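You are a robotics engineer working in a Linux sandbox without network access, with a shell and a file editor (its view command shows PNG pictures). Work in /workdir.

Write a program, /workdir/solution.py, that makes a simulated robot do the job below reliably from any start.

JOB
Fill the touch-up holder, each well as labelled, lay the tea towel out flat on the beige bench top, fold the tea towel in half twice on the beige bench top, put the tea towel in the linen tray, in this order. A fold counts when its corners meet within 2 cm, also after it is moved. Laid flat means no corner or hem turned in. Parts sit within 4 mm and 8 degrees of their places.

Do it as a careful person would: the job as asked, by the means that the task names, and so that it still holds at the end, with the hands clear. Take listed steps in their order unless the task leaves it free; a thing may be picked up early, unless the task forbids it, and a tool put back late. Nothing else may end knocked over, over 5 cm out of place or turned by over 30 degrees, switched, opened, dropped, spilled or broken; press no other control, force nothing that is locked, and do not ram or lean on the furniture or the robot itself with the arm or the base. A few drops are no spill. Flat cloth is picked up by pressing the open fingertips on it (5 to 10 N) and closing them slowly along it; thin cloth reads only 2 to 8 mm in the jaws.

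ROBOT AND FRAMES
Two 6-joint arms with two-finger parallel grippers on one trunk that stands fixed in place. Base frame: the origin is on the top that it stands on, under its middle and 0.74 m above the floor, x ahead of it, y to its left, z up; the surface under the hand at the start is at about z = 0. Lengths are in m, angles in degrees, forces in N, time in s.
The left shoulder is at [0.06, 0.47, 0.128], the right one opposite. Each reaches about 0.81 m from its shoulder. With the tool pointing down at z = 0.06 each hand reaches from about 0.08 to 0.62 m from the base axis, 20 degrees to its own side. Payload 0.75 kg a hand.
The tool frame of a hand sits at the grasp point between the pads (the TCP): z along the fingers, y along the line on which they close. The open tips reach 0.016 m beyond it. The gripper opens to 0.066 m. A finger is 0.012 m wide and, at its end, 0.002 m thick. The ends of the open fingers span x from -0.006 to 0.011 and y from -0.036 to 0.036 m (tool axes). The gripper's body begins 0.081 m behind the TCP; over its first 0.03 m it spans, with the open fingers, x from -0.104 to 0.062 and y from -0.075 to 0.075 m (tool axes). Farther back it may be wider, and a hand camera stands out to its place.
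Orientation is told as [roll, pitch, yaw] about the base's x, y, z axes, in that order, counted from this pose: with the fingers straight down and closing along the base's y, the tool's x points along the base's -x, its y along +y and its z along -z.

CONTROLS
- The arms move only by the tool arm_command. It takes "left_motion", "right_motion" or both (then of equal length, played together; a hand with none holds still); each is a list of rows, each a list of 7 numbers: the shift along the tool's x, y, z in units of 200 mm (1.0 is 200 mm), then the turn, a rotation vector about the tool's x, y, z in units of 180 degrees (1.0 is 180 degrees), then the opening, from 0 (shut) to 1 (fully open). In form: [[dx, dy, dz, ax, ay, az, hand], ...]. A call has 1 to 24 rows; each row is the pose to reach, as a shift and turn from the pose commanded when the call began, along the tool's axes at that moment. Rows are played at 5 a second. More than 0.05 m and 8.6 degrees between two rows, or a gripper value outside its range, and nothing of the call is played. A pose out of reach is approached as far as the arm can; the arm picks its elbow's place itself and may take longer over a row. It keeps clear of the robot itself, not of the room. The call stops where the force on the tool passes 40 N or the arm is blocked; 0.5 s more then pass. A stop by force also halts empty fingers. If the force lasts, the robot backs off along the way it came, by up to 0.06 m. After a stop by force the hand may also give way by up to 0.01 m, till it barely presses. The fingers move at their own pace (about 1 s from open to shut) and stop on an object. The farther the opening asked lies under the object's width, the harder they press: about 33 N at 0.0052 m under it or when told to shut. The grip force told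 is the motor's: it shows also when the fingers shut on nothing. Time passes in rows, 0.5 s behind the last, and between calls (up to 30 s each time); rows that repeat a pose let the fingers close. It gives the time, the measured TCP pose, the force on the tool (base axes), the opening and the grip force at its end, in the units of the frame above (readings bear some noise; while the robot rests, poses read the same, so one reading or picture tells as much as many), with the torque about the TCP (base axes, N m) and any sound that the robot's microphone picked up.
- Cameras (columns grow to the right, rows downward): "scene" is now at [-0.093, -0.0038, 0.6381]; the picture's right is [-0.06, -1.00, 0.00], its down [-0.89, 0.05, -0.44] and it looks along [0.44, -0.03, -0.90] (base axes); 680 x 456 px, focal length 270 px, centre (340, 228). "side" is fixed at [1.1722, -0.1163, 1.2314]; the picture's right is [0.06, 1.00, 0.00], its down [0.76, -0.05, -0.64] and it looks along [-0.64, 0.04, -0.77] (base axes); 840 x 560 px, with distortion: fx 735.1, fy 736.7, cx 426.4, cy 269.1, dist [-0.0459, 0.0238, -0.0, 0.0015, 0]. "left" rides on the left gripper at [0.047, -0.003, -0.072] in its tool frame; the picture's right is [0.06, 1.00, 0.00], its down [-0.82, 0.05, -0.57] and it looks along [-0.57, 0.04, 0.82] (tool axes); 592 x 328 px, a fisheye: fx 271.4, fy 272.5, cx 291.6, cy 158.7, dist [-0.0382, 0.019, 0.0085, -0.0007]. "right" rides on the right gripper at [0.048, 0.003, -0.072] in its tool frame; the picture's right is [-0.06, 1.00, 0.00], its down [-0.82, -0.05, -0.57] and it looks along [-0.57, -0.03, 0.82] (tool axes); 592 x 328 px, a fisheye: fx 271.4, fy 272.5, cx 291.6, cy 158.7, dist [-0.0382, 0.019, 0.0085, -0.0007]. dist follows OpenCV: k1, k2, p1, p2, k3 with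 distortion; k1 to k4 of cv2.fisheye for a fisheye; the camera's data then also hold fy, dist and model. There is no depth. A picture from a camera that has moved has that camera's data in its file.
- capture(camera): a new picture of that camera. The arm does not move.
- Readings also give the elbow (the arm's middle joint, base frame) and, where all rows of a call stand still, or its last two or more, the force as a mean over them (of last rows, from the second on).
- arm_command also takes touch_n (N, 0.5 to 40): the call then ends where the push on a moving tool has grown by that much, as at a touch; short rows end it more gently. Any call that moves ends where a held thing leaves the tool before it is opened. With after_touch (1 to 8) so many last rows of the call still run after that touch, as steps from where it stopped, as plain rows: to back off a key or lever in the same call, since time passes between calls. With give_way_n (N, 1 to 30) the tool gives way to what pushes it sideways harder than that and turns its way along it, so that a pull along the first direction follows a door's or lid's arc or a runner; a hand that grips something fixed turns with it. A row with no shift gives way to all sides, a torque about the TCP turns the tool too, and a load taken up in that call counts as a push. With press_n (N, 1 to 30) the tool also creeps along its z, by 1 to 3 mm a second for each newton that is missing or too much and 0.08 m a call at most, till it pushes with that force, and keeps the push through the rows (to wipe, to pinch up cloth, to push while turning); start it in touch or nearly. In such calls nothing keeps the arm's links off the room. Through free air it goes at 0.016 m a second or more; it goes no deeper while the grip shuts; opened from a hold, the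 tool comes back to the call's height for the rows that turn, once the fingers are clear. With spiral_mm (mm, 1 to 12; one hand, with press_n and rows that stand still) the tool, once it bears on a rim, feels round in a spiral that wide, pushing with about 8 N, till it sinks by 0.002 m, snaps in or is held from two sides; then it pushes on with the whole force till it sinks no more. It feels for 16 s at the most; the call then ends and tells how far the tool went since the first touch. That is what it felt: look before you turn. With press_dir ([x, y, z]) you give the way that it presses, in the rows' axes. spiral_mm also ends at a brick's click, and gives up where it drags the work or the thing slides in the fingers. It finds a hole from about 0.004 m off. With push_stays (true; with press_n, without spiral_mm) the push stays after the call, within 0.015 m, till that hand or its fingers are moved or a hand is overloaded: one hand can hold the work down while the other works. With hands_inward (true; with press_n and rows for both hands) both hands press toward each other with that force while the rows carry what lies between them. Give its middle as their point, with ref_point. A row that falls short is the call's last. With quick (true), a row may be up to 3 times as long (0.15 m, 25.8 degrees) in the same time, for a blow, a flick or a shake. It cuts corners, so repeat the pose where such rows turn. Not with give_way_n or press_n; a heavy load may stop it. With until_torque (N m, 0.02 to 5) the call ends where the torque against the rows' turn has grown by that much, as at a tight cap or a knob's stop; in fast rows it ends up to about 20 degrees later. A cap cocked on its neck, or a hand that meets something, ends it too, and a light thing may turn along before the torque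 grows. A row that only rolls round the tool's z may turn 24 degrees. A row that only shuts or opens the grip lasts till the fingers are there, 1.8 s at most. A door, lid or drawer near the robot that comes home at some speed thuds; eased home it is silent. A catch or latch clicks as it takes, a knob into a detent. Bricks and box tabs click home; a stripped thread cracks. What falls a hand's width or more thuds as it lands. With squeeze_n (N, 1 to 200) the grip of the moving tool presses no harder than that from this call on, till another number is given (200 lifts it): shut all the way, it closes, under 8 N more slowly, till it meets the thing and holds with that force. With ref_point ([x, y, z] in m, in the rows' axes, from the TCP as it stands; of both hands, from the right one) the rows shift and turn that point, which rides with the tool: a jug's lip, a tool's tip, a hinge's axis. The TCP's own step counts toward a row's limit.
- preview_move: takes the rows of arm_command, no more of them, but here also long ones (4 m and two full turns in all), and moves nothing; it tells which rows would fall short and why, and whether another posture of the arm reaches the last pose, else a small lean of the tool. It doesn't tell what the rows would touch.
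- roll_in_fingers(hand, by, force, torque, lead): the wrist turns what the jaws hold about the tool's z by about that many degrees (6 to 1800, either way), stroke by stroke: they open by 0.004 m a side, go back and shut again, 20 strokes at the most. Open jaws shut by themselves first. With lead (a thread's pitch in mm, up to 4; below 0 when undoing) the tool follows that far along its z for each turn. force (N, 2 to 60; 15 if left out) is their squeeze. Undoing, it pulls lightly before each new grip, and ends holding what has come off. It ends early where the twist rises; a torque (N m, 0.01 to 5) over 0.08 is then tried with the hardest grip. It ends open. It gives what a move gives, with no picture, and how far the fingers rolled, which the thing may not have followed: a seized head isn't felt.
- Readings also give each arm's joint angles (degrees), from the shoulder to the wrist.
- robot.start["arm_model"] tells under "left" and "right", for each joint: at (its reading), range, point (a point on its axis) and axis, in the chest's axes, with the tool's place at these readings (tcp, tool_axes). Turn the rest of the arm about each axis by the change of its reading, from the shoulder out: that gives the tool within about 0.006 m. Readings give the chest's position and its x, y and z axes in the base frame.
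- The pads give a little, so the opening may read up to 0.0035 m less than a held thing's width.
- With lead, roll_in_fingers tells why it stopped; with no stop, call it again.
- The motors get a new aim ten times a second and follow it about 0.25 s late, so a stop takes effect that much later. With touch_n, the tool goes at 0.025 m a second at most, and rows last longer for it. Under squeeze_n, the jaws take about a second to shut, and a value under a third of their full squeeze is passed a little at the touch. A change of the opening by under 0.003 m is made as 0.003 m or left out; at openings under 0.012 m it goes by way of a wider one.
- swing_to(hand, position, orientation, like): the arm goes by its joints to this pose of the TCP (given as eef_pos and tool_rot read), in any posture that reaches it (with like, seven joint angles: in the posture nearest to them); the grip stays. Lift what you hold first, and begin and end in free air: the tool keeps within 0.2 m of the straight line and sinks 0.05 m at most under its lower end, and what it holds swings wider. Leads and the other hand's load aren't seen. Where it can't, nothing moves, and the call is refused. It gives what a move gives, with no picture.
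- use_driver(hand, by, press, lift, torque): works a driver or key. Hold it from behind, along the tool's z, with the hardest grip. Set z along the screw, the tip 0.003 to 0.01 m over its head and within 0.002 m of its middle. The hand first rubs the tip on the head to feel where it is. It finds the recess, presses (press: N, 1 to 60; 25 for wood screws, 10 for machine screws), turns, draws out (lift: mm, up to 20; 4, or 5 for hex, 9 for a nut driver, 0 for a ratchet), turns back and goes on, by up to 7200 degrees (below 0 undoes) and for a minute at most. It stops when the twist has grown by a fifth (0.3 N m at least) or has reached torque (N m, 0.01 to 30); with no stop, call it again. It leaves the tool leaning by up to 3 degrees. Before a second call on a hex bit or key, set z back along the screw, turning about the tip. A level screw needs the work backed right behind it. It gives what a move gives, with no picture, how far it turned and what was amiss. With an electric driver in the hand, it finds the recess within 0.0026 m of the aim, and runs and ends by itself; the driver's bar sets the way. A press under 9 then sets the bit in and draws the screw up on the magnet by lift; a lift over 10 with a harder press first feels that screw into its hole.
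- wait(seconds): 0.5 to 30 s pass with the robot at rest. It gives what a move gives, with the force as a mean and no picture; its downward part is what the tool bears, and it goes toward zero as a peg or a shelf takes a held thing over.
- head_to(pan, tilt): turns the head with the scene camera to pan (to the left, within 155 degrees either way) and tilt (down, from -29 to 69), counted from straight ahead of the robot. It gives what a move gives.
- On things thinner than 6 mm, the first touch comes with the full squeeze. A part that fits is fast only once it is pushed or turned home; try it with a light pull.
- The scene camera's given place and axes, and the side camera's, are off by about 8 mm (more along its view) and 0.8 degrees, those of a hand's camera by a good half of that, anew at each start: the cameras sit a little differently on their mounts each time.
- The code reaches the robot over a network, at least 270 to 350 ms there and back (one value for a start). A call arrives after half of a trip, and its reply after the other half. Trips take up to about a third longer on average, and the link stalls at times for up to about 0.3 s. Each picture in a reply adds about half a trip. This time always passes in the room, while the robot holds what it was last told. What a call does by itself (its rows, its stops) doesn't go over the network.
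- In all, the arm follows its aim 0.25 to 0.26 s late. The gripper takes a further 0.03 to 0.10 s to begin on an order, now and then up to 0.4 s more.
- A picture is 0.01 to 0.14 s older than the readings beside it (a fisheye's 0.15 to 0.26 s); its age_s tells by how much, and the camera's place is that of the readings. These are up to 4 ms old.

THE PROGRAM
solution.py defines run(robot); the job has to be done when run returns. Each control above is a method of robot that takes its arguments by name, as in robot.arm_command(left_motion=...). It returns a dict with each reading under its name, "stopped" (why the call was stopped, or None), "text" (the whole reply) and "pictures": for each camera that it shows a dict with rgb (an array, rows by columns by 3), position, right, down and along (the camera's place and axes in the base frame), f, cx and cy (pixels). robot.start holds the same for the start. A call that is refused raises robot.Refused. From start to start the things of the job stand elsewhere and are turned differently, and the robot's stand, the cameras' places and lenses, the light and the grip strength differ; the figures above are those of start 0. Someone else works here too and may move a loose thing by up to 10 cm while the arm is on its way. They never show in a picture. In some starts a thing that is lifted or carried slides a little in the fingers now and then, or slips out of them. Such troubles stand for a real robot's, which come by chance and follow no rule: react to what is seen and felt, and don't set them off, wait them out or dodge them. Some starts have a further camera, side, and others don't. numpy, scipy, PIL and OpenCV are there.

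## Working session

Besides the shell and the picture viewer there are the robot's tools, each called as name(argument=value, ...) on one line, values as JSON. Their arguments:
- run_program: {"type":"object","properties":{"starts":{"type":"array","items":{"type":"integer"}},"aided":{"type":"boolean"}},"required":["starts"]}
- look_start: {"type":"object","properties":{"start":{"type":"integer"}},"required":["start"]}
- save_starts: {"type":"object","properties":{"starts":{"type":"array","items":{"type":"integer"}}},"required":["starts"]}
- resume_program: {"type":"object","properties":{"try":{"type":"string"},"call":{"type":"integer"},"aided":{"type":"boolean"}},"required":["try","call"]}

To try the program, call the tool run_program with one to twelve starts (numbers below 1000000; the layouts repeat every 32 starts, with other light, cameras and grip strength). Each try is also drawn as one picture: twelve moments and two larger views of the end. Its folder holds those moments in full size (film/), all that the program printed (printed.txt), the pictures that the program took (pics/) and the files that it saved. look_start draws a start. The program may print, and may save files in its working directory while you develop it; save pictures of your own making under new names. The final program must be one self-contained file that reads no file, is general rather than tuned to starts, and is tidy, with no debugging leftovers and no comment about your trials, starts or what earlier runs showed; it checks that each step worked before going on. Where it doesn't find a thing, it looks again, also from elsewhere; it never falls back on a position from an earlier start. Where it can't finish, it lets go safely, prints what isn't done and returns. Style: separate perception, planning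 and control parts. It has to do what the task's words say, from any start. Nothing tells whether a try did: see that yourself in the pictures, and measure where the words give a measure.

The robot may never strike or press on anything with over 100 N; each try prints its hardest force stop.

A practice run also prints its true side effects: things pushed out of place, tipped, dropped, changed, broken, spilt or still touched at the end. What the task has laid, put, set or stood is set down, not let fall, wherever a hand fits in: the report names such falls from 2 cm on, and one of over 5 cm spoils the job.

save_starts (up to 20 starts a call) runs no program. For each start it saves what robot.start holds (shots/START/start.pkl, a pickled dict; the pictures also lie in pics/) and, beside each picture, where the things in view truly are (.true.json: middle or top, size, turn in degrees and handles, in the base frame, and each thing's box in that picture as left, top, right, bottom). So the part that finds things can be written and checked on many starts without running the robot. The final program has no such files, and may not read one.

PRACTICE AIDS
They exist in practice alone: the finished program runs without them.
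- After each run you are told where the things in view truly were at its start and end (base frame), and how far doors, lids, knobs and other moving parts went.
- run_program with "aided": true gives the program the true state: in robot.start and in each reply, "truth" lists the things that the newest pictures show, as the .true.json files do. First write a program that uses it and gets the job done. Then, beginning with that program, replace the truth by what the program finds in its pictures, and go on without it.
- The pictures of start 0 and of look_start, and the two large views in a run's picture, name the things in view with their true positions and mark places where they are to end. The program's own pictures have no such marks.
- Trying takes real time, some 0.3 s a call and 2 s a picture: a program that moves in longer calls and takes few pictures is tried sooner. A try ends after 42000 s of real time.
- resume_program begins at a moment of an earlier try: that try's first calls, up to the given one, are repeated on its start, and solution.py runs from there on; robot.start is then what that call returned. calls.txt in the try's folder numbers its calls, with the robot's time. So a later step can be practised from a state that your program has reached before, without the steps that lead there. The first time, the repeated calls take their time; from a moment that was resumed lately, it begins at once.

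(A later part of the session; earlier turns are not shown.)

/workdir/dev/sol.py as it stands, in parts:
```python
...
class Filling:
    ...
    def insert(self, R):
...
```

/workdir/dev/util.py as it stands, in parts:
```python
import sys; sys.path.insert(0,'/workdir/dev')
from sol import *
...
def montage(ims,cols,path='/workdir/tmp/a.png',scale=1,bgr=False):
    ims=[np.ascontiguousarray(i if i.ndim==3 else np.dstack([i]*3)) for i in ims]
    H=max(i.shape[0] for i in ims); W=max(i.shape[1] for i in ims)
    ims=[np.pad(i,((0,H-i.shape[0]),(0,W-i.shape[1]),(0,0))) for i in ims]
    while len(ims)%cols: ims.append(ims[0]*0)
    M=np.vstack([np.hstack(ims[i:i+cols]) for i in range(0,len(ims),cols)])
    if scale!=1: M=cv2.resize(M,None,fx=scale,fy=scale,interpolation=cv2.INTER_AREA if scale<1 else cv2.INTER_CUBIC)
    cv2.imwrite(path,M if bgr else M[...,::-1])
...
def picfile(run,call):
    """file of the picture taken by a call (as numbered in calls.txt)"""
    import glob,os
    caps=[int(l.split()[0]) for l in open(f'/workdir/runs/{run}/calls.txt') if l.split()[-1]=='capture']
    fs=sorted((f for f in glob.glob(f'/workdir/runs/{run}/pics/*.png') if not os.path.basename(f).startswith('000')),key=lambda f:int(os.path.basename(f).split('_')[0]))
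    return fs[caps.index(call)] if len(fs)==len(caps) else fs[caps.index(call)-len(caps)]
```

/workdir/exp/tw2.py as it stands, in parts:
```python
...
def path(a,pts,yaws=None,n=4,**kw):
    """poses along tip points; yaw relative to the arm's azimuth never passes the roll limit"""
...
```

```bash
cd /workdir && cat src/41_control_cloth.py src/40_control.py
```

```text
# ======================================================================================
# Control: touching, pinching and laying cloth
# ======================================================================================

EMPTY_GAP = 0.0009


class ClothHands:
    """The moves of the two hands on cloth."""

    def __init__(self, rig):
        self.rig, self.room = rig, None

    @staticmethod
    def hand(arm):
        return Hand(arm.kinematics, arm.aim)

    def both(self):
        return [self.hand(arm) for arm in self.rig.arms]

    def go_to(self, arm, goal, gap):
        route = plan_transfer(self.room, self.hand(arm), goal, max(gap, arm.gap), self.hand(self.rig.other(arm)))
        stopped = self.rig.move(arm, *route, gap=gap, rest=2)
        self.rig.regain_command(arm)
        if stopped:
            raise Trouble(f"the {arm.side} arm was stopped on its way")

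    def park(self, *arms):
        for arm in sorted(arms, key=lambda arm: arm.kinematics.mirror * arm.tip[1]):
            goal = parking_pose(arm.kinematics)
            if length(arm.aim.p - goal.p) > 0.03:
                self.go_to(arm, goal, FULL_GAP)

    def rise(self, arms, height):
        self.rig.travel({arm: [moved(arm.aim, height * UP)] for arm in arms}, speed=0.1, rest=1)
        for arm in arms:
            self.rig.regain_command(arm)

    # Taking hold

    def touch(self, arm, goal):
        """Comes down from over the goal till the fingertips bear."""
        self.rig.home_in(arm, moved(goal, 0.018 * UP), speed=0.05)
        self.rig.home_in(arm, moved(goal, -0.012 * UP), touch_n=5)

    def touch_exactly(self, arm, goal):
        """Touches down, and again while the fingers are off the goal along the line on which they close."""
        across, shift = goal.R[:, 1], np.zeros(3)
        for attempt in range(4):
            self.touch(arm, moved(goal, shift))
            miss = (arm.tip - tip_of(goal)) @ across
            log('   touch', arm.side, 'miss %.1f' % (miss * 1000), ((arm.tip - tip_of(goal)) * 1000).round(1))  # dev
            if abs(miss) < 0.0018 + 0.0005 * attempt or attempt == 3:
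                return
            shift -= 0.8 * miss * across
            self.rise([arm], HOVER)

    def press(self, arm, force, tilt=0.0):
        """Presses the fingertips down, after tilting the line between them by an angle; the push stays."""
        goal = pivoted(arm.command, tip_of(arm.command), np.append(np.zeros(3), tilt * self.tilt_axis(arm.command)))
        self.rig.play({arm: [goal] * 3}, {arm: [arm.told_gap] * 3}, press_n=force, press_dir=arm.down, push_stays=True)

    @staticmethod
    def tilt_axis(pose):
        return unit(np.cross(pose.R[:, 1], UP))

    def level(self, arm, force):
        """Presses, and tilts the hand till both fingertips bear about alike."""
        step, limits, nudge = 0.0, {}, np.radians(0.35)
        hist = []  # dev
        for attempt in range(7):
            self.press(arm, force, step)
            tilt = np.arcsin(arm.pose.R[2, 1])
            lopsided = -(arm.torque @ self.tilt_axis(arm.pose)) / max(arm.force[2], 3.0) / (arm.gap / 2)
            hist.append('%.2f/%.2f/%.0f' % (np.degrees(tilt), lopsided, arm.force[2]))  # dev
            side, step = np.sign(lopsided), 0.0
            if abs(lopsided) < 0.5:
                if arm.force[2] <= 0.5 * force:
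                    continue
                if abs(tilt) < 0.02:
                    break
            limits[side] = tilt
            if len(limits) == 2:
                step = -side * np.clip(np.ptp(list(limits.values())) / 2, 0.002, 0.008)
            else:
                step = -side * max(tilt * side + 0.5 * nudge, nudge * (1 + 0.5 * attempt))
        log('   level', arm.side, *hist, 'at', arm.tip)  # dev

    def shut(self, arms, force):
        """Closes the fingers slowly along the cloth while they press on it."""
        for _ in range(5):
            rows = max(1, int(max(arm.gap for arm in arms) / 0.004))
            way = dict(press_dir=arms[0].down) if len(arms) == 1 else {}
            stopped = self.rig.grip(arms, 0.0, rows=rows, press_n=force, **way)
            if not stopped and max(arm.gap for arm in arms) < 0.01:
                return

    # Moving with the cloth

    @staticmethod
    def check_carried(arms, stopped):
        if any(arm.gap < EMPTY_GAP for arm in arms):
            raise Trouble("the towel slipped out of the fingers")
        if stopped:
            raise Trouble("an arm was stopped with the towel")

    def carry(self, routes, speed, rest=0):
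        """Takes holding hands along their routes."""
        self.check_carried(routes, self.rig.travel(routes, speed=speed, rest=rest))

    def carry_pair(self, routes, speed, rest=0):
        self.carry(dict(zip(self.rig.arms, routes)), speed, rest)

    def lay(self, routes):
        """Takes holding hands through their poses one by one, making up for how far they sag."""
        for poses in zip(*routes.values()):
            sags = [np.clip(arm.aim.p[2] - arm.pose.p[2], -0.005, 0.035) for arm in routes]
            steps = {arm: [moved(pose, sag * UP)] for arm, pose, sag in zip(routes, poses, sags)}
            stopped = self.rig.travel(steps, speed=0.08)
            if stopped and max(arm.tip[2] for arm in routes) < 0.065:
                return
            self.check_carried(routes, stopped)
            log('     lay', *[(arm.tip * 1000).round() for arm in routes], 'want z %.0f' % (tip_of(poses[0])[2] * 1000), *[arm.gap for arm in routes])  # dev

    def pull_taut(self, step, longest, ease=0.002):
        """Draws the holding hands apart till the cloth holds them back, and eases off; returns their span."""
        left, right = self.rig.arms
        lags = []
        spans = []  # dev
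        while length(left.tip - right.tip) < longest and len(lags) < 25:
            outward = at(unit((left.tip - right.tip)[:2]), 0.0)
            self.carry_pair([[moved(left.aim, step * outward)], [moved(right.aim, -step * outward)]], 0.03, rest=1)
            lags.append((left.command.p - left.read.p - right.command.p + right.read.p) @ outward)
            spans.append(length(left.tip - right.tip))  # dev
            if len(lags) > 2 and lags[-1] - min(lags[1:][-5:]) > 0.9 * step:
                self.carry_pair([[moved(left.aim, -ease * outward)], [moved(right.aim, ease * outward)]], 0.03)
                break
        log('   pull', np.round(spans, 3), np.round(lags, 4) * 1000, left.gap, right.gap)  # dev
        return length(left.tip - right.tip)

    def slide(self, routes, force):
        """Sets shut fingers on the cloth at the start of their routes and drags it along."""
        for arm, route in routes.items():
            self.go_to(arm, moved(route[0], HOVER * UP), 0.0)
        for arm, route in routes.items():
            self.touch(arm, route[0])
        misses = {arm: arm.tip - tip_of(route[0]) for arm, route in routes.items()}
        for poses in list(zip(*routes.values()))[1:]:
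            steps = {arm: [moved(pose, at(misses[arm], arm.tip[2] - tip_of(pose)[2]))] for arm, pose in zip(routes, poses)}
            if self.rig.travel(steps, speed=0.06, press_n=force):
                raise Trouble("an arm was stopped while it slid the towel")
        self.rise(list(routes), 0.04)

    def scoop(self, arm, scoop):
        """Slides the lower finger under a fold's edge and shuts the upper one onto it."""
        self.go_to(arm, moved(scoop.before, HOVER * UP), SCOOP_GAP)
        self.touch(arm, scoop.before)
        self.rig.grip([arm], SCOOP_GAP, rows=3, press_n=2, press_dir=arm.down)
        shares = np.arange(1, 9) / 8
        ahead = at(scoop.under.p - arm.pose.p, 0.0)
        self.rig.play({arm: [moved(arm.command, share * ahead) for share in shares]}, {arm: [SCOOP_GAP] * 8},
                      press_n=2, press_dir=arm.down)
        log('   under', ((arm.pose.p - scoop.under.p) * 1000).round(1))  # dev
        self.rig.play({arm: [moved(arm.command, share * (scoop.shut.p - scoop.under.p)) for share in shares]},
                      {arm: SCOOP_GAP * (1 - shares)})
        self.rig.grip([arm], 0.0, rows=3)

    # Letting go

    def let_go(self, arms):
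        self.rig.grip(arms, 0.05, rows=4)
        self.rise(arms, 0.08)

    def slip_off(self, arm, aside=0.0):
        """Lets go of a fold's edge that lies on the bench, and draws the fingers out of it."""
        self.rig.regain_command(arm)
        self.rig.move(arm, moved(arm.aim, 0.012 * UP), speed=0.01, gap=0.04)
        self.rig.move(arm, moved(arm.aim, aside - 0.04 * arm.aim.R[:, 2]), speed=0.04, rest=1)

    def give_up_hold(self):
        """Lowers whatever the hands still hold onto the lane, and lets go."""
        shut = [arm for arm in self.rig.arms if arm.told_gap == 0]
        routes = {}
        for arm in shut:
            if arm.tip[2] > 0.06 and arm.gap > EMPTY_GAP:
                self.rig.regain_command(arm)
                lane = self.room.lane
                place = np.clip(arm.tip[:2], [0.2, lane - 0.2], [0.4, lane + 0.18])
                routes[arm] = holding_route(self.hand(arm), [at(place, max(0.7 * arm.tip[2], 0.06)), at(place, 0.05)])
        if routes:
            self.rig.travel(routes, speed=0.12)
        if shut:
            self.rig.travel({arm: [moved(arm.aim, 0.012 * UP)] for arm in shut}, speed=0.01, gap=0.04)
        low = [arm for arm in self.rig.arms if arm.tip[2] < 0.08 or arm in shut]
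        if low:
            self.rise(low, 0.05)


# ======================================================================================
# Control: moving the arms and taking pictures
# ======================================================================================

ROW_TIME = 0.2
MAX_ROWS = 24
MAX_STEP = 0.045
MAX_TURN = np.radians(8.0)


class Trouble(Exception):
    """A step could not be done."""


class Arm:
    """One arm's latest readings and the pose that it was last told to take."""

    def __init__(self, side, reply):
        self.side = side
        self.kinematics = Kinematics(side)
        self.note(reply)
        self.command, self.command_known = self.read, False
        self.told_gap = min(self.gap, FULL_GAP)
        self.mount = None

    def note(self, reply):
        def reading(name):
            return np.array(reply[self.side + "_" + name], float)

        R = Rotation.from_euler("xyz", reading("tool_rot"), degrees=True).as_matrix() @ FINGERS_DOWN
        self.read = Pose(reading("eef_pos"), R)
        self.angles = reading("joint angles")
        self.joints = self.kinematics.from_readings(self.angles)
        self.gap = float(reading("finger_gap"))
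        self.force, self.torque = reading("contact_force"), reading("ft_torque")

    @property
    def pose(self):
        """Where the tool truly is."""
        return self.kinematics.true_pose(self.read, self.joints)

    @property
    def aim(self):
        """Where the tool would truly be if it followed its command exactly."""
        return self.kinematics.true_pose(self.command, self.kinematics.inverse(self.command))

    @property
    def tip(self):
        return tip_of(self.pose)

    @property
    def down(self):
        """The way down in the axes of the next call's rows."""
        return (-UP @ self.command.R).tolist()

    def parts(self):
        return arm_parts(self.kinematics, self.joints + self.kinematics.joint_errors, self.gap)

    def rows(self, poses, gaps):
        steps = [relative(self.command, pose) for pose in poses]
        return [[*(step.p / 0.2).tolist(), *(Rotation.from_matrix(step.R).as_rotvec() / np.pi).tolist(),
                 float(np.clip(gap / FULL_GAP, 0, 1))] for step, gap in zip(steps, gaps)]


def timed(routes, speed):
    """Poses, one a row, along routes of equally many corners that are to be travelled together."""
    def rows_needed(a, b):
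        return max(length(b.p - a.p) / min(speed * ROW_TIME, MAX_STEP), length(turn_between(a.R, b.R)) / MAX_TURN)

    needs = np.max([[rows_needed(a, b) for a, b in zip(route, route[1:])] for route in routes], axis=0)
    reached = np.append(0.0, np.cumsum(needs + 1e-6))
    count = int(np.ceil(reached[-1]))
    places = np.interp(np.arange(1, count + 1) / count * reached[-1], reached, np.arange(len(reached)))
    legs = np.minimum(places.astype(int), len(needs) - 1)
    return [[blend(route[leg], route[leg + 1], place - leg) for leg, place in zip(legs, places)] for route in routes]


class Rig:
    """The robot's controls, in true poses."""

    def __init__(self, robot):
        self.robot = robot
        self.left, self.right = self.arms = [Arm(side, robot.start) for side in ("left", "right")]
        self.head_mount = Pose(np.zeros(3), np.eye(3))
        self.bench_colours = defaultdict(list)
        DEV['robot'] = robot; DEV['rig'] = self  # dev

    def call(self, control, **arguments):
        DEV['calls'] += 1  # dev
        try:
            reply = getattr(self.robot, control)(**arguments)
        except self.robot.Refused as refusal:
            log('   REFUSED', control, refusal)  # dev
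            raise Trouble(f"the robot refused a call: {refusal}") from None
        if "left_eef_pos" in reply:
            for arm in self.arms:
                arm.note(reply)
        DEV['t'] = reply.get('t', DEV['t']); DEV['reply'] = reply  # dev
        if reply.get('truth'): DEV.setdefault('truth', {}).update({t['name']: t for t in reply['truth']})  # dev
        if reply['stopped']: log('   stopped:', reply['stopped'])  # dev
        return reply

    def play(self, tracks, gaps, **options):
        """Plays each arm's poses (as read) with its openings; returns why it stopped early, if it did."""
        count = len(next(iter(tracks.values())))
        size = int(np.ceil(count / np.ceil(count / MAX_ROWS)))
        for first in range(0, count, size):
            part = slice(first, first + size)
            motions = {arm.side + "_motion": arm.rows(poses[part], gaps[arm][part]) for arm, poses in tracks.items()}
            reply = self.call("arm_command", **motions, **options)
            stopped = reply["stopped"] or next((key for key in reply if "out of reach" in key), None)
            if stopped and not reply["stopped"]: log('   SHORT', stopped, reply[stopped])  # dev
            for arm, poses in tracks.items():
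                arm.command, arm.told_gap = poses[part][-1], gaps[arm][part][-1]
                if stopped or "press_n" in options:
                    arm.command, arm.command_known = arm.read, False
            if stopped:
                return stopped
        return None

    def travel(self, routes, speed=0.22, gap=None, rest=0, **options):
        """Takes each arm through its true poses; rest rows at the end stand still."""
        tracks = timed([[arm.command] + [arm.kinematics.read_pose(pose) for pose in route]
                        for arm, route in routes.items()], speed)
        tracks = {arm: track + track[-1:] * rest for arm, track in zip(routes, tracks)}
        gaps = {arm: [arm.told_gap if gap is None else gap] * len(track) for arm, track in tracks.items()}
        return self.play(tracks, gaps, **options)

    def move(self, arm, *route, **options):
        return self.travel({arm: route}, **options)

    def shift(self, arm, offset, **options):
        """Moves the command by an offset in base axes."""
        aim = arm.aim
        return self.move(arm, Pose(aim.p + offset, aim.R), **options)

    def home_in(self, arm, goal, **options):
        """Moves so that the tool itself comes to the goal, if it trails its command as it does now."""
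        aim, pose = arm.aim, arm.pose
        return self.move(arm, Pose(goal.p + aim.p - pose.p, aim.R @ pose.R.T @ goal.R), **options)

    def grip(self, arms, gap, rows=1, **options):
        """Takes the fingers to a gap, evenly over some rows."""
        gaps = {arm: np.linspace(min(arm.gap, FULL_GAP), gap, rows + 1)[1:] for arm in arms}
        return self.play({arm: [arm.command] * rows for arm in arms}, gaps, **options)

    def swing(self, arm, pose):
        """Goes to a nearby pose by the joints, which also makes the command known again."""
        read = arm.kinematics.read_pose(pose)
        orientation = Rotation.from_matrix(read.R @ FINGERS_DOWN).as_euler("xyz", degrees=True)
        stopped = self.call("swing_to", hand=arm.side, position=read.p.tolist(), orientation=orientation.tolist(),
                            like=arm.angles.tolist())["stopped"]
        arm.command, arm.command_known = (arm.read, False) if stopped else (read, True)
        return stopped

    def regain_command(self, arm):
        if not arm.command_known:
            with contextlib.suppress(Trouble):
                self.swing(arm, arm.aim)

    def capture(self, camera):
        return View(self.call("capture", camera=camera)["pictures"][camera])

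    def _balanced(self, view, camera, bare_bench):
        """Sets a view's colours by the bench in it if that lies bare, or else by the camera's earlier pictures."""
        earlier = self.bench_colours[camera]
        bench = bench_colour_in(view) if bare_bench or not earlier else None
        if bench is None:
            bench = np.median(earlier or [BENCH_COLOUR], axis=0)
        else:
            earlier.append(bench)
        balance(view, bench)
        DEV['view'] = view  # dev
        return view

    def look(self, arm, bare_bench=True):
        """A picture from an arm's hand camera, with the robot's own parts marked as in the way."""
        view = self.capture(arm.side)
        view.pose = compose(arm.pose, arm.mount or relative(arm.read, view.given))
        block(view, [placed(arm.pose, part) for part in finger_parts(arm.gap)], margin=4)
        block(view, self.other(arm).parts())
        return self._balanced(view, arm.side, bare_bench)

    def overview(self, bare_bench=True):
        """A picture from the head camera, with the arms marked as in the way."""
        view = self.capture("scene")
        view.pose = compose(view.given, self.head_mount)
        block(view, self.left.parts() + self.right.parts())
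        return self._balanced(view, "scene", bare_bench)

    def other(self, arm):
        return self.right if arm is self.left else self.left
```

View /workdir/tmp/a.png

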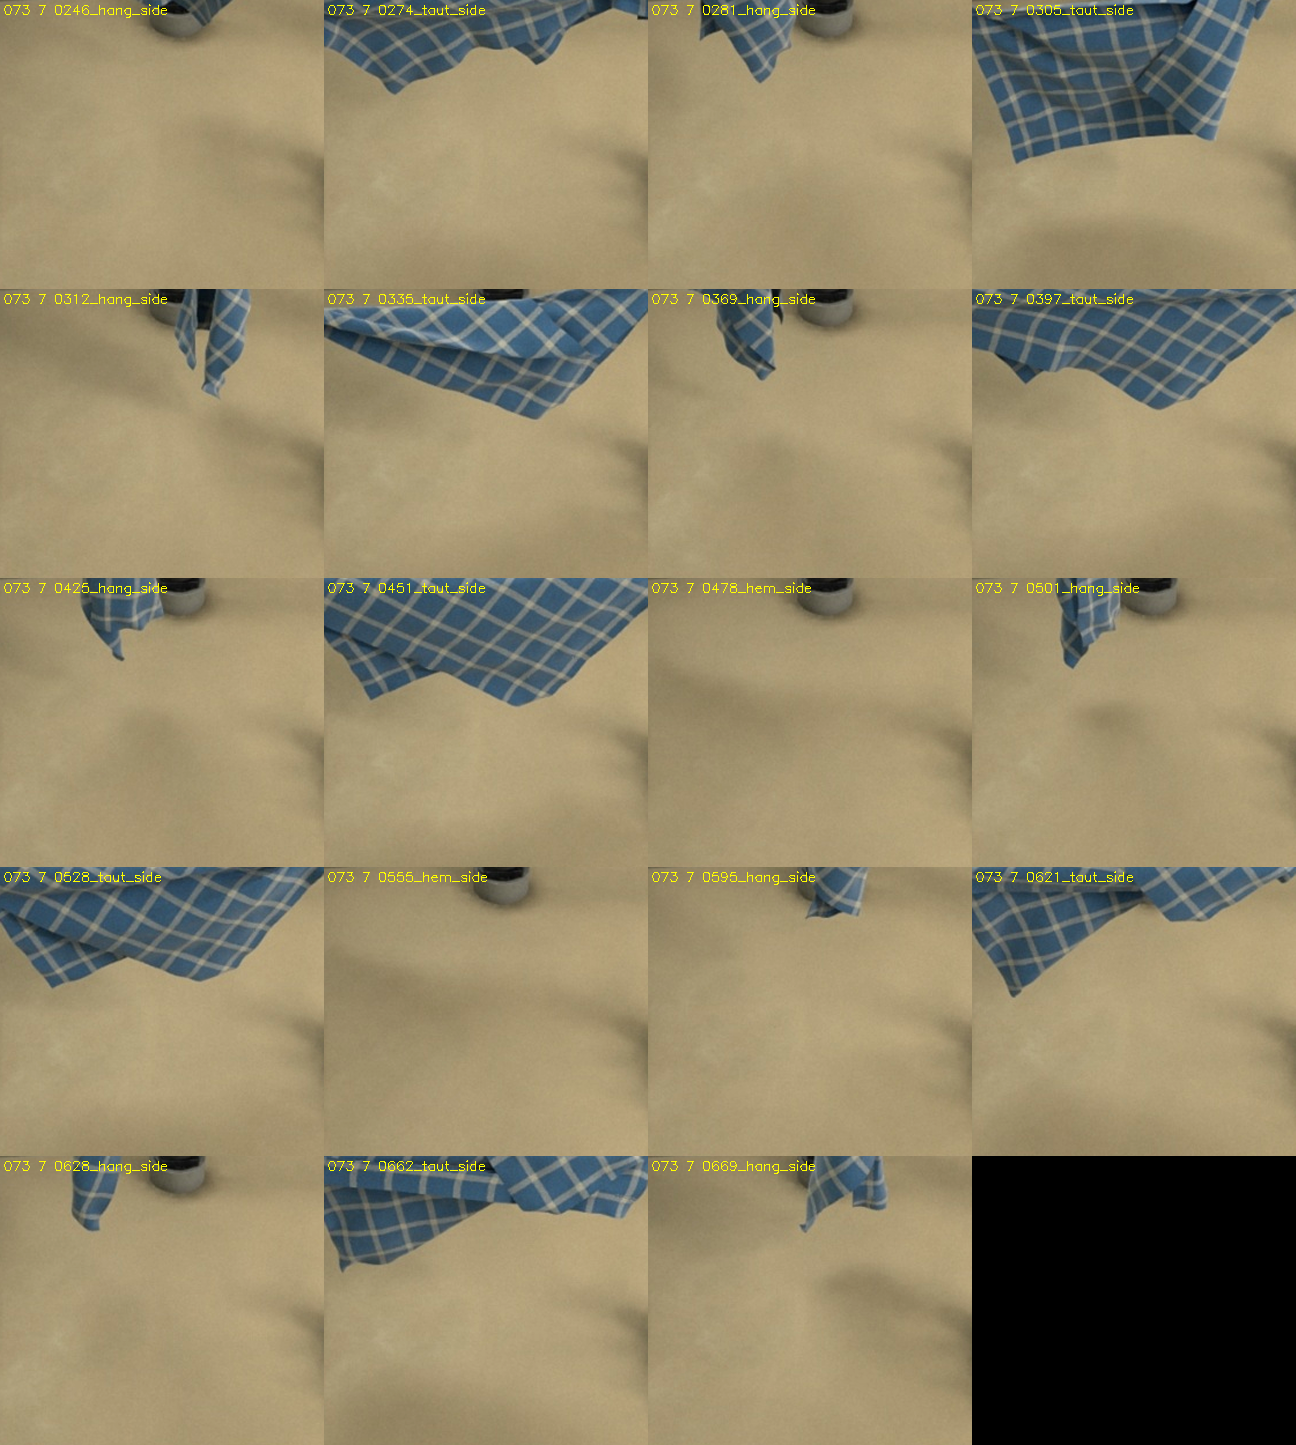

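```bash
cd /workdir && cat src/23_see_towel.py src/31_plan_towel.py
```

```text
# ======================================================================================
# Perception: the towel and the tray
# ======================================================================================

TOWEL_SIZE = np.array([0.435, 0.295])
PLAID_PITCH = 0.040
PLAID_OFFSET = 0.0045
TRAY_HALF = np.array([0.1485, 0.1185])
TRAY_HEIGHT = 0.030
TRAY_FLOOR = 0.004
SHARP_CORNER, BLUNT_CORNER = np.radians([100, 120])
CORNER_SHARES = ((1, 1), (-1, 1), (-1, -1), (1, -1))

Tip = namedtuple("Tip", "p inward angle")


class Slab(namedtuple("Slab", "centre along size shortfall")):
    """The rectangle round a piece of cloth; shortfall is the farthest that the cloth stays inside its border."""

    def place(self, along, across):
        """The point at these shares, from -1 to 1, of the half length and the half width."""
        return self.centre + (along * self.size[0] * self.along + across * self.size[1] * left_of(self.along)) / 2

    def corners(self):
        return np.array([self.place(*shares) for shares in CORNER_SHARES])

    def facing(self, way):
        """The same slab with its long axis pointing to the side of a direction."""
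        return self._replace(along=self.along * np.copysign(1.0, self.along @ way))

    def pose(self):
        return flat_pose(self.centre, heading(self.along))


class Cloth:
    """The towel in a view, drawn on a level plane as if seen from straight above."""

    def __init__(self, view, chart, z=0.003):
        self.chart, self.eye = chart, view.pose.p
        colours, self.seen = chart.draw(view, view.colour, z)
        self.colours = colours * self.seen[..., None]
        blue, _ = blue_tint(self.colours)
        near_blue = ndimage.distance_transform_edt(blue < 0.04) * chart.cell < 0.008
        labels, _ = ndimage.label(ndimage.binary_opening((blue > -0.07) & near_blue & self.seen))
        blue_areas = np.bincount(labels[blue > 0.04], minlength=labels.max() + 1) * chart.cell ** 2
        self.mask = ndimage.binary_fill_holes((labels > 0) & (blue_areas[labels] > 0.0006))
        self.points = chart.places[self.mask]
        self.area = len(self.points) * chart.cell ** 2
        DEV['cloth'] = self  # dev

    def tip_near(self, place, outward, reach=0.05):
        """The point of cloth that sticks out most near a place, or None if there is no cloth."""
        radius = 0.035
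        points = self.points[length(self.points - place) < reach + radius]
        if (length(points - place) < reach).sum() < 20:
            return None
        for _ in range(4):
            near = points[length(points - place) < reach]
            ahead = near @ outward
            tip = near[ahead > ahead.max() - 0.001].mean(axis=0)
            behind = points[length(points - tip) < radius]
            outward = unit(tip - behind.mean(axis=0))
        return Tip(tip, -outward, 2 * len(behind) * (self.chart.cell / radius) ** 2)

    def corner_near(self, place, inward):
        """A corner by the sharp edge of its blue, with its angle just behind the tip; None if there is no cloth."""
        cell, depth = self.chart.cell, 0.01
        bridged = ndimage.distance_transform_edt(blue_tint(self.colours)[0] < 0.04) * cell < 0.006
        tight = self.mask & ndimage.binary_fill_holes(ndimage.distance_transform_edt(bridged) * cell > 0.0055)
        points = self.chart.places[tight & (length(self.chart.places - place) < 0.08)]
        if len(points) < 200:
            return None
        behind = points @ inward - (points @ inward).min()
        angle = 2 * np.arctan((behind < depth).sum() * (cell / depth) ** 2)
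        return Tip(points[behind < 0.0015].mean(axis=0), inward, angle)

    def tips(self):
        """The corners of the outline."""
        cells = int(0.03 / self.chart.cell)
        disc = (length(np.stack(np.indices((2 * cells + 1,) * 2), axis=-1) - cells) <= cells).astype(np.float32)
        share = cv2.filter2D((self.mask | ~self.seen).astype(np.float32), -1, disc / disc.sum())
        share[~self.mask] = 1.0
        tips = []
        for place in self.chart.places[(share == ndimage.minimum_filter(share, 2 * cells + 1)) & (share < 0.42)]:
            around = self.points[length(self.points - place) < 0.03].mean(axis=0)
            tip = self.tip_near(place, unit(place - around), 0.02)
            if tip and all(length(tip.p - other.p) > 0.02 for other in tips):
                tips.append(tip)
        return tips

    def distance_to(self, places):
        """How far places are from the cloth; nil where they are hidden."""
        return self.chart.read(ndimage.distance_transform_edt(self.seen & ~self.mask) * self.chart.cell, places)

    def slab(self):
        centre, size, degrees = cv2.minAreaRect(self.points.astype(np.float32))
        along = direction(np.radians(degrees + 90 * (size[1] > size[0])))
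        slab = Slab(np.array(centre), along, np.sort(size)[::-1], 0.0)
        corners = slab.corners()
        border = np.linspace(corners, np.roll(corners, 1, axis=0), 40)
        return slab._replace(shortfall=self.distance_to(border).max())

    def line_at_hem(self, place, inward):
        """Where the plaid's white line that runs inward from near a place meets the hem; None if none shows."""
        offsets = np.arange(-PLAID_PITCH / 2, PLAID_PITCH / 2, 0.0005)
        depths = np.arange(0.008, 0.07, 0.002)
        inner = ndimage.binary_erosion(self.mask, iterations=int(0.003 / self.chart.cell))
        redness = self.colours[..., 0] / np.maximum(self.colours[..., 2], 1.0)
        best = (0.12, None, None)
        for slant in np.radians(np.arange(-8, 9, 2)):
            way = direction(heading(inward) + slant)
            places = place + offsets[:, None, None] * left_of(way) + depths[:, None] * way
            valid = self.chart.read(inner, places) > 0.99
            count = valid.sum(axis=1)
            profile = (self.chart.read(redness, places) * valid).sum(axis=1) / np.maximum(count, 1)
            if (count > 8).mean() > 0.6:
                rise = ndimage.gaussian_filter1d(np.where(count > 8, profile - np.median(profile[count > 8]), 0.0), 4)
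                if rise.max() > best[0]:
                    best = (rise.max(), place + offsets[rise.argmax()] * left_of(way), way)
        _, start, way = best
        if start is None:
            return None
        line = start + np.arange(-0.03, 0.03, 0.0005)[:, None] * way
        covered = self.chart.read(self.mask, line) > 0.5
        return line[covered.argmax()] if covered.any() and not covered[0] else None


Hem = namedtuple("Hem", "fault left right way")


def hem_between(left, right, middle, fault=0.0):
    """A long hem; way is 1 if it lies beyond the cloth's middle, and -1 if it lies before it."""
    blunt = sum(abs(tip.angle - SHARP_CORNER) for tip in (left, right))
    fault += max(TOWEL_SIZE[0] - length(left.p - right.p), 0.0) + 0.03 * blunt
    return Hem(fault, left, right, int(np.copysign(1, (middle - right.p) @ left_of(left.p - right.p))))


def long_hems(cloth):
    """The pairs of tips that look like the ends of a long hem."""
    hems = []
    for left, right in itertools.combinations(sorted(cloth.tips(), key=lambda tip: -tip.p[1]), 2):
        span, hem = length(left.p - right.p), unit(left.p - right.p)
        aside = (cloth.points - right.p) @ left_of(hem)
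        outside = (aside * np.sign(aside.mean()) < -0.025).mean()
        if 0.35 < span < TOWEL_SIZE[0] + 0.025 and hem[1] > 0.45 and outside < 0.2 and cloth.area > 0.08:
            hems.append(hem_between(left, right, cloth.points.mean(axis=0), 0.2 * outside))
    return hems


def lies_flat(tips):
    """Whether these four corners are sharp and as far apart as the towel is long and wide."""
    places = np.array([tip.p for tip in tips])
    short = np.tile(TOWEL_SIZE, 2) - length(places - np.roll(places, -1, axis=0))
    log('  short', (short * 1000).round(), 'angles', np.degrees([c.angle for c in tips]).round())  # dev
    return (np.abs(short) < [0.026, 0.020] * 2).all() and max(tip.angle for tip in tips) < BLUNT_CORNER


def hanging_length(cloth, hand):
    """How far the towel hangs down from a hand, by the nearest point of its outline as drawn on the bench."""
    eye, nearest = cloth.eye, cloth.points[:, 0].min(initial=cloth.chart.places[..., 0].max())
    lowest = eye[2] * (1 - (hand[0] - 0.01 - eye[0]) / (nearest - eye[0]))
    return np.clip(hand[2] - lowest, 0.25, 0.5)


def tray_parts(tray):
    sides = np.array([-1, 1])
    return [placed(tray, box(TRAY_HALF[0] * sides, TRAY_HALF[1] * sides, (0.0, TRAY_HEIGHT)))]


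def search_tray(view, bench, centre, reach, yaws, cell):
    """The tray's pose within reach of a place, by its pale inside and its bright rim, and how well they show."""
    stamp = Chart.around((0, 0), 0.21, cell)
    chart = Chart.around(centre, reach + 0.21, cell)
    colours, seen = chart.draw(view, view.colour, TRAY_HEIGHT)
    blue, _ = blue_tint(colours)
    light = np.log(colours.sum(axis=-1) + 30)
    over_bench = view.on_level(view.project(at(chart.places, TRAY_HEIGHT)), 0.0)[..., 0] < bench[0] - 0.01
    seen = ndimage.binary_erosion(seen, iterations=3) & (blue < 0.0)
    pale = np.clip((blue + 0.105) / 0.02, -1, 1) * (seen & over_bench)
    bright = np.clip((light - ndimage.gaussian_filter(light, 0.004 / cell)) / 0.04, -1, 1) * seen
    best = (-np.inf, None)
    for yaw in yaws:
        out = (np.abs(stamp.places @ about_z(yaw)[:2, :2]) - TRAY_HALF).max(axis=-1)
        zones = [(pale, (out < -0.004) & (out > -0.04), 0.25), (pale, (out > 0.004) & (out < 0.035), -0.25),
                 (bright, np.abs(out) <= max(cell / 2, 0.001), 0.5)]
        score = sum(weight * cv2.matchTemplate(feature.astype(np.float32), (zone / zone.sum()).astype(np.float32),
                                               cv2.TM_CCORR) for feature, zone, weight in zones)
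        index = np.unravel_index(score.argmax(), score.shape)
        if score[index] > best[0]:
            best = (score[index], flat_pose(chart.low + cell * np.array(index) - stamp.low, yaw))
    return best[1], best[0]


def find_tray(view, bench, centre=(0.38, -0.46), reach=0.2):
    """The tray's pose, with its long side about along x, or None."""
    rough, _ = search_tray(view, bench, centre, reach, np.radians(np.arange(-24, 25, 4)), 0.004)
    yaws = heading(rough.R[:, 0]) + np.radians(np.arange(-3, 3.1, 1))
    tray, score = search_tray(view, bench, rough.p, 0.016, yaws, 0.002)
    log('  tray', tray.p, '%.1f %.2f' % (np.degrees(heading(tray.R[:, 0])), score))  # dev
    return tray if score > 0.25 else None
def draw_cloth(cloth, tips=(), slab=None, marks=(), size=360):  # dev
    im = np.clip(cloth.colours, 0, 255).astype(np.uint8).copy(); im[cloth.mask ^ ndimage.binary_erosion(cloth.mask)] = (255, 0, 0)  # dev
    P = lambda p: tuple(int(round(x)) for x in ((np.asarray(p)[:2] - cloth.chart.low) / cloth.chart.cell)[::-1])  # dev
    for t in tips: cv2.line(im, P(t.p), P(t.p + 0.03 * t.inward), (0, 255, 0), 1)  # dev
    if slab is not None: cv2.polylines(im, [np.array([P(c) for c in slab.corners()])], True, (255, 255, 0), 1)  # dev
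    for m in marks: cv2.circle(im, P(m), 3, (255, 0, 255), 1)  # dev
    return im[::-1, ::-1]  # dev


# ======================================================================================
# Planning: where the hands go with the towel
# ======================================================================================

Hand = namedtuple("Hand", "kinematics pose")
LEAST_ROOM = 0.008
HOVER = 0.035


class Room(Obstacles):
    """The filled holder, the tray and the robot's stand; lane is the y of the free way between holder and tray."""

    def __init__(self, arms, holder, tray):
        super().__init__(arms, holder, {kind: seat_in(holder, kind) for kind in KINDS})
        self.tray = tray
        self.holder_edge = holder_parts(holder)[0][:, 1].min()
        self.lane = (self.holder_edge + tray_parts(tray)[0][:, 1].max()) / 2 - 0.005

    def clearance(self, points):
        local = (points - self.tray.p) @ self.tray.R
        from_rim = np.abs((np.abs(local[:, :2]) - TRAY_HALF).max(axis=1)) - 0.002
        from_tray = np.hypot(np.maximum(from_rim, 0), np.maximum(local[:, 2] - TRAY_HEIGHT, 0))
        return min(super().clearance(points), from_tray.min())

    def in_tray(self, points, inset=0.0):
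        local = (at(points, 0.0) - self.tray.p) @ self.tray.R
        return (np.abs(local[..., :2]) < TRAY_HALF - inset).all(axis=-1)

    def for_hand(self, kinematics, pose, gap):
        """The clearance of a hand from the obstacles, of its body from the bench and of its arm from the post."""
        return min(self.clearance(placed(pose, hand_skin(round(gap, 3)))),
                   placed(pose, np.vstack(hand_parts()))[:, 2].min(),
                   length(link_points(kinematics, pose)[:, :2]).min() - POST_RADIUS - 0.04)

    def for_route(self, kinematics, route, gap=0.0, margin=0.05):
        """The least clearance along a route; below zero where the arm cannot follow it."""
        if any(kinematics.margin(pose) < margin for pose in route):
            return -1.0
        if np.abs(np.diff([kinematics.inverse(pose)[5] for pose in route])).max(initial=0.0) > np.pi:
            return -1.0
        return min(self.for_hand(kinematics, pose, gap) for pose in route)


def link_points(kinematics, pose):
    elbow, wrist, _ = kinematics.links(kinematics.inverse(pose))
    return np.vstack([np.linspace(kinematics.shoulder, elbow, 6), np.linspace(elbow, wrist, 7)])


@functools.lru_cache(maxsize=1)
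def hand_tree():
    return cKDTree(hand_skin(0.04))


def apart(a, b):
    """How far two hands and their arms are from each other, up to a few centimetres."""
    def from_hand(points, hand, reach):
        return min(hand_tree().query((points - hand.pose.p) @ hand.pose.R, distance_upper_bound=reach)[0].min(), reach)

    links_a, links_b = link_points(*a), link_points(*b)
    return min(from_hand(placed(a.pose, hand_skin(0.04)[::3]), b, 0.06),
               from_hand(links_a, b, 0.11) - 0.05, from_hand(links_b, a, 0.11) - 0.05,
               length(links_a[:, None] - links_b).min() - 0.10)


def reaching(kinematics, tip, R):
    """The pose with the fingertips at a point, leaning outward from orientation R as little as the reach allows."""
    axis = at(-left_of(direction(kinematics.azimuth(tip))), 0.0)
    poses = [tool_at(tip, R)]
    for lean in np.arange(0.03, 1.9, 0.03):
        if kinematics.margin(poses[-1]) > 0.13:
            return poses[-1]
        poses.append(tool_at(tip, turn(axis * lean) @ R))
    return max(poses, key=kinematics.margin)


def in_steps(poses, step=0.04):
    """The way from the first pose through the others, in short steps."""
    steps = []
    for a, b in zip(poses, poses[1:]):
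        count = int(max(length(b.p - a.p) / step, length(turn_between(a.R, b.R)) / 0.25)) + 1
        steps += [blend(a, b, t) for t in np.arange(1, count + 1) / count]
    return steps


def plan_transfer(room, hand, goal, gap, other):
    """A route for an empty hand over the cloth and the obstacles, clear of the other hand."""
    kinematics, start = hand

    def lifted(pose, height):
        return reaching(kinematics, at(tip_of(pose), max(height, tip_of(pose)[2])), pose.R)

    def over(height, detour):
        top, end = lifted(start, height), lifted(moved(goal, at(unit(goal.p - other.pose.p) * detour, 0.0)), height)
        first, last = kinematics.inverse(top), kinematics.inverse(end)
        return [kinematics.forward(joints) for joints in np.linspace(first, last, 9)] + [blend(end, goal, 0.5), goal]

    def clearance(route):
        return min(0.035, *(room.for_hand(kinematics, pose, gap) for pose in route[1:-2]),
                   *(apart(Hand(kinematics, pose), other) + 0.01 for pose in route[1:]))

    if length((goal.p - start.p)[:2]) < 0.06 and length(turn_between(start.R, goal.R)) < 0.5:
        return [raised(start, max(start.p[2], min(goal.p[2], start.p[2] + 0.03))), goal]
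    best = None
    for height, detour in itertools.product((0.11, 0.15, 0.20), (0.0, 0.04, 0.08)):
        route = over(height, detour)
        free = clearance(route)
        if best is None or free > best[0] + 0.003:
            best = (free, route)
        if free >= 0.035:
            break
    if best[0] < 0.02: log('   tight transfer %.3f' % best[0])  # dev
    return best[1]


def pinch_poses(kinematics, room, spot, across, gap, slack=0):
    """Poses with both fingertips at the height of a spot, closing along a direction give or take some degrees.

    They come with their costs, the cheapest first.
    """
    azimuth = kinematics.azimuth(spot)
    options = []
    for skew, flip, lean in itertools.product(range(-slack, slack + 1, 15), (-90, 90), range(-35, 36, 5)):
        yaw = heading(across) + np.radians(skew + flip)
        cost = np.radians(1.5 * abs(skew) + abs(lean)) + 0.05 * abs(wrap(yaw - azimuth))
        options.append((cost, tool_at(spot, pointing_down(yaw, np.radians(lean)))))
    for cost, pose in sorted(options, key=lambda option: option[0]):
        if room.for_route(kinematics, [pose, moved(pose, 0.06 * UP)], gap, margin=0.11) > LEAST_ROOM:
            yield cost, pose


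def plan_pinch(kinematics, room, spot, across, gap, slack=0, other=None):
    """The best pose for a pinch, or None."""
    poses = (pose for _, pose in pinch_poses(kinematics, room, spot, across, gap, slack))
    return next((pose for pose in poses if other is None or apart(Hand(kinematics, pose), other) > 0.015), None)


def plan_look(kinematics, room, point, yaw, distance):
    """A pose from which the hand camera sees a point from above, at about this yaw or half a turn from it; or None."""
    azimuth = kinematics.azimuth(point)
    yaws = sorted((yaw, yaw + np.pi), key=lambda each: abs(wrap(each - azimuth)) - 0.9 * (each == yaw))
    poses = (looking_at(point, pointing_down(each, lean, azimuth), distance)
             for each in yaws for lean in np.arange(0.0, 1.1, 0.04))
    return next((pose for pose in poses if room.for_route(kinematics, [pose], FULL_GAP, margin=0.08) > 0.02), None)


def holding_route(hand, tips, turned=0.0):
    """Upright poses that take the fingertips through some points while the hand's yaw changes by an angle."""
    kinematics, start = hand
    corners = np.vstack([tip_of(start), tips])
    points = np.vstack([np.linspace(a, b, 4)[1:] for a, b in zip(corners, corners[1:])])
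    first, last = kinematics.azimuth(corners[0]), kinematics.azimuth(corners[-1])
    roll = wrap(yaw_of(start.R) - first)
    rolls = np.linspace(roll, np.clip(roll + turned - wrap(last - first), -2.6, 2.6), len(points) + 1)[1:]
    return [reaching(kinematics, point, pointing_down(kinematics.azimuth(point) + roll))
            for point, roll in zip(points, rolls)]


def pair_routes(hands, middles, shares=None, span=None):
    """Routes for the left and the right hand on which their middle goes through some points.

    By the given share of the way at each point, the line between them is turned to run along y.
    """
    line = tip_of(hands[0].pose) - tip_of(hands[1].pose)
    turned = 0.0 if shares is None else wrap(np.pi / 2 - heading(line))
    shares = np.zeros(len(middles)) if shares is None else np.array(shares)
    halves = at(direction(heading(line) + turned * shares) * (span or length(line[:2])) / 2, 0.0)
    return [holding_route(hand, np.array(middles) + side * halves, turned) for hand, side in zip(hands, (1, -1))]


def plan_hem_lift(room, hands, way):
    """Routes that raise a held hem to where it hangs free, ready to be laid out toward +x (way 1) or -x (way -1)."""
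    middle = (tip_of(hands[0].pose) + tip_of(hands[1].pose))[:2] / 2
    shares, heights = np.array([0.15, 0.4, 0.8, 1.0]), np.array([0.08, 0.17, 0.28, 0.33])
    options = []
    for x in (0.125, 0.145, 0.17) if way > 0 else (0.49, 0.47, 0.44):
        middles = at(middle + shares[:, None] * ([x, room.lane] - middle), heights)
        options.append(pair_routes(hands, middles, [0.1, 0.4, 0.9, 1.0]))
        if all(room.for_route(hand.kinematics, route[-3:]) > 0.02 for hand, route in zip(hands, options[-1])):
            break
    return options[-1]


def plan_lay(room, hands, end_x, top):
    """Poses for two hands that lay hanging cloth out from a height, stopping short of the right arm's foot.

    They sink slowly at first, so that its lower corners slide on the bench and are not turned under.
    """
    start = np.mean([tip_of(hand.pose) for hand in hands], axis=0)[:2]
    shares, heights = np.array([(0.0, 1.0), (0.36, 0.76), (0.64, 0.57), (0.83, 0.38), (0.95, 0.21), (1.0, 0.145)]).T
    options = []
    for shift in np.arange(5)[:, None] * [0.015, 0.01]:
        middles = at(start + shares[:, None] * (shift + [end_x - start[0], 0.0]), heights * top)
        routes = [route[2::3] for route in pair_routes(hands, middles)]
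        clearance = min(room.for_route(hand.kinematics, route[-3:]) for hand, route in zip(hands, routes))
        options.append((min(clearance, 0.014) - 0.02 * shift[0], routes))
    return max(options, key=lambda option: option[0])[1]


def plan_stroke(kinematics, room, tip, outward):
    """Poses for shut fingers that stroke along a hem toward its corner; None if they do not fit."""
    start = at(tip.p + 0.022 * tip.inward, 0.001)
    pose = plan_pinch(kinematics, room, at(start[:2] + 0.016 * outward, 0.001), outward, 0.0, 90)
    return pose and [moved(pose, at(-back * outward, 0.0)) for back in (0.016, 0.0)]


Fold = namedtuple("Fold", "hang inset gap least_gaps tilts")
FIRST_FOLD = Fold(hang=0.127, inset=0.016, gap=0.050, least_gaps=(0.001, 0.001), tilts=[(14, 45), (24, 45)])
SECOND_FOLD = Fold(hang=0.197, inset=0.012, gap=0.054, least_gaps=(0.0034, 0.001), tilts=[(30, 30), (38, 30), (46, 30)])
FoldPlan = namedtuple("FoldPlan", "ends pinches base lift lay")


def edge_frame(xy, z, way, tilt=0.0):
    """The frame of a held edge that travels along a way, with the hands leaning ahead of it."""
    return Pose(at(xy, z), about_z(heading(way)) @ about_y(tilt))


def fold_frames(fold, end, first_tilt, last_tilt):
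    """Frames for a fold's edge from where the cloth hangs free to where it lies, after being drawn toward -x."""
    way, hang = np.array([-1.0, 0.0]), fold.hang
    course = [(hang + 0.11, hang + 0.018, 0.0), (hang + 0.07, hang - 0.008, 0.0), (hang - 0.02, hang - 0.045, 0.3),
              (0.04, 0.038, 1.0), (0.012, 0.017, 1.0), (0.0, 0.011, 1.0)]
    return [edge_frame(end - before * way, z, way, np.radians(first_tilt + share * (last_tilt - first_tilt)))
            for before, z, share in course]


def fold_ends(room, fold):
    """Places where a fold's edge may be laid down: in the lane if it is long, or else between the two arms."""
    if fold is FIRST_FOLD:
        nearest = 0.21 + 0.5 * max(-0.07 - room.lane, 0.0)
        return box((nearest, nearest + 0.025), (room.lane, room.lane + 0.015))
    return box((0.178, 0.163), min(-0.01, room.holder_edge - 0.135) + np.array([0.0, 0.015]))


def plan_fold(arms, room, fold, ends):
    """How both hands pinch a fold's line near its ends (left, right), lift it and lay it down; None if they cannot."""
    line, middle = unit(ends[0] - ends[1]), ends.mean(axis=0)
    base = edge_frame(middle, 0.001, left_of(line))
    spots = at(ends + fold.inset * np.array([-line, line]), 0.001)
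    options = [list(pinch_poses(kinematics, room, spot, left_of(line), fold.gap))
               for kinematics, spot in zip(arms, spots)]
    for tilts, end in itertools.product(fold.tilts, fold_ends(room, fold)):
        lay = fold_frames(fold, end, *tilts)
        hanging = moved(lay[0], 0.012 * UP)
        free = Pose(np.array([middle[0], (middle[1] + end[1]) / 2, hanging.p[2]]), blend(base, hanging, 0.3).R)
        lift = [raised(base, 0.03), free, hanging]
        frames = [base] + in_steps([base] + lift + lay, 0.08)
        routes = []
        for kinematics, poses in zip(arms, options):
            own = ((cost, [compose(frame, relative(base, pose)) for frame in frames]) for cost, pose in poses)
            routes.append([(cost, route) for cost, route in own if room.for_route(kinematics, route) > LEAST_ROOM])
        for (_, left), (_, right) in sorted(itertools.product(*routes), key=lambda pair: pair[0][0] + pair[1][0]):
            if all(apart(Hand(arms[0], a), Hand(arms[1], b)) > 0.02 for a, b in zip(left, right)):
                log('   fold plan', tilts, end, [np.degrees([np.arccos(-g.R[2, 2]), yaw_of(g.R)]).round() for g in (left[0], right[0])], 'room', [round(room.for_route(k, r), 3) for k, r in zip(arms, (left, right))], 'margin', [round(min(map(k.margin, r)), 2) for k, r in zip(arms, (left, right))])  # dev
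                return FoldPlan(ends, (left[0], right[0]), base, in_steps(lift), in_steps(lay))
    return None


def place_for_second_fold(room):
    """Where the once-folded towel lies best: along x, and far enough from the holder for the left hand to lean."""
    return flat_pose((0.31, min(-0.02, room.holder_edge - 0.21)), np.pi)


def plan_slide(kinematics, now, goal, contact):
    """Poses for shut fingers that rest on a point of a flat piece and take it along from one pose to another."""
    frames = [now] + in_steps([now, goal], 0.05)
    points = [placed(frame, at(contact * (1 + 0.02 * i / len(frames)), 0.003)) for i, frame in enumerate(frames)]
    turned = np.linspace(0, turn_between(now.R, goal.R)[2], len(frames))
    first, last = kinematics.azimuth(points[0]), kinematics.azimuth(points[-1])
    yaw = first + wrap(last - first - turned[-1]) / 2
    return [reaching(kinematics, point, pointing_down(yaw + angle)) for point, angle in zip(points, turned)]


SCOOP_GAP = 0.04
SCOOP_TILT = np.radians(45)
Scoop = namedtuple("Scoop", "before under shut")


def plan_scoop(kinematics, room, nose, outward):
    """How the lower finger slides on the bench under a fold's edge and the upper one shuts on it; or None."""
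    yaw = min((heading(outward) + side * np.pi / 2 for side in (-1, 1)),
              key=lambda yaw: abs(wrap(yaw - kinematics.azimuth(nose))))
    R = pointing_down(yaw, SCOOP_TILT, heading(-outward))
    to_lower_tip = -np.sign(R[2, 1]) * R[:, 1] * SCOOP_GAP / 2
    before, under = (tool_at(at(nose + ahead * outward, 0.0) - to_lower_tip, R) for ahead in (0.02, -0.022))
    fits = room.for_route(kinematics, [moved(before, 0.06 * UP), before, under], SCOOP_GAP, margin=0.1) > 0.012
    return Scoop(before, under, moved(under, to_lower_tip)) if fits else None


def plan_carry(hand, tray, outward):
    """Routes that lift a scooped packet, take it beyond the tray's far rim, and lay it in over that rim."""
    kinematics, start = hand
    nose, hang, way = tip_of(start)[:2], SECOND_FOLD.hang, -tray.R[:2, 0]
    hold = relative(edge_frame(nose, tip_of(start)[2], outward, SCOOP_TILT), start)
    rim = tray.p[:2] - TRAY_HALF[0] * way

    def pose(xy, z, way):
        poses = [compose(edge_frame(xy, z, way, tilt), hold) for tilt in np.radians(np.arange(22, 61, 4))]
        return next((pose for pose in poses if kinematics.margin(moved(pose, 0.02 * UP)) > 0.1), poses[-1])

    high = hang + 0.075
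    lift = [moved(start, 0.025 * UP)] + [pose(nose - back * outward, z, outward)
                                         for back, z in ((0.03, 0.12), (0.09, hang), (0.11, high))]
    course = [(-0.045, hang + 0.012), (0.02, hang + 0.012), (0.055, hang - 0.003), (0.085, hang - 0.038),
              (0.107, hang - 0.072), (0.14, hang - 0.095), (0.2, 0.056), (TRAY_HALF[0] + 0.088, 0.022)]
    return lift, pose(rim - 0.045 * way, high, way), [pose(rim + inside * way, z, way) for inside, z in course]
```

```bash
cd /workdir && cat > dev/mh.py <<'E'
import sys,glob,cv2,numpy as np
sys.path.insert(0,'/workdir/dev')
from util import montage
# usage: mh.py run,run cols cellwidth y0,y1,x0,x1 filters
W=int(sys.argv[3]); ims=[]; y0,y1,x0,x1=map(int,sys.argv[4].split(',')); fl=sys.argv[5:]
for run in sys.argv[1].split(','):
  for d in sorted(glob.glob('/workdir/runs/'+run+'*')):
    for f in sorted(glob.glob(d+'/v*.jpg')):
        n=f.split('/')[-1]
        if fl and not any(n[6:].startswith(k) for k in fl): continue
        im=cv2.imread(f)
        if 'side' in n: im=np.clip(im[y0:y1,x0:x1]*1.2,0,255).astype(np.uint8)
        s=W/im.shape[1]; im=cv2.resize(im,None,fx=s,fy=s,interpolation=cv2.INTER_AREA if s<1 else cv2.INTER_CUBIC)
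        cv2.putText(im,d.split('start')[-1]+' '+n[1:-4],(3,14),0,0.4,(0,255,255),1); ims.append(im)
print(len(ims)); montage(ims,int(sys.argv[2]),bgr=True)
E
python3 dev/mh.py 073_start7 4 340 0,240,130,450 hang_side hem_side taut_side trail_side laid_side && python3 - <<'E'
from PIL import Image
print(Image.open('/workdir/tmp/a.png').size)
E
```

```text
30
(1360, 2040)
```

```bash
cd /workdir && python3 dev/mh.py 073_start7 5 280 0,240,130,450 hang_side hem_side taut_side trail_side laid_side
```

```text
30
```

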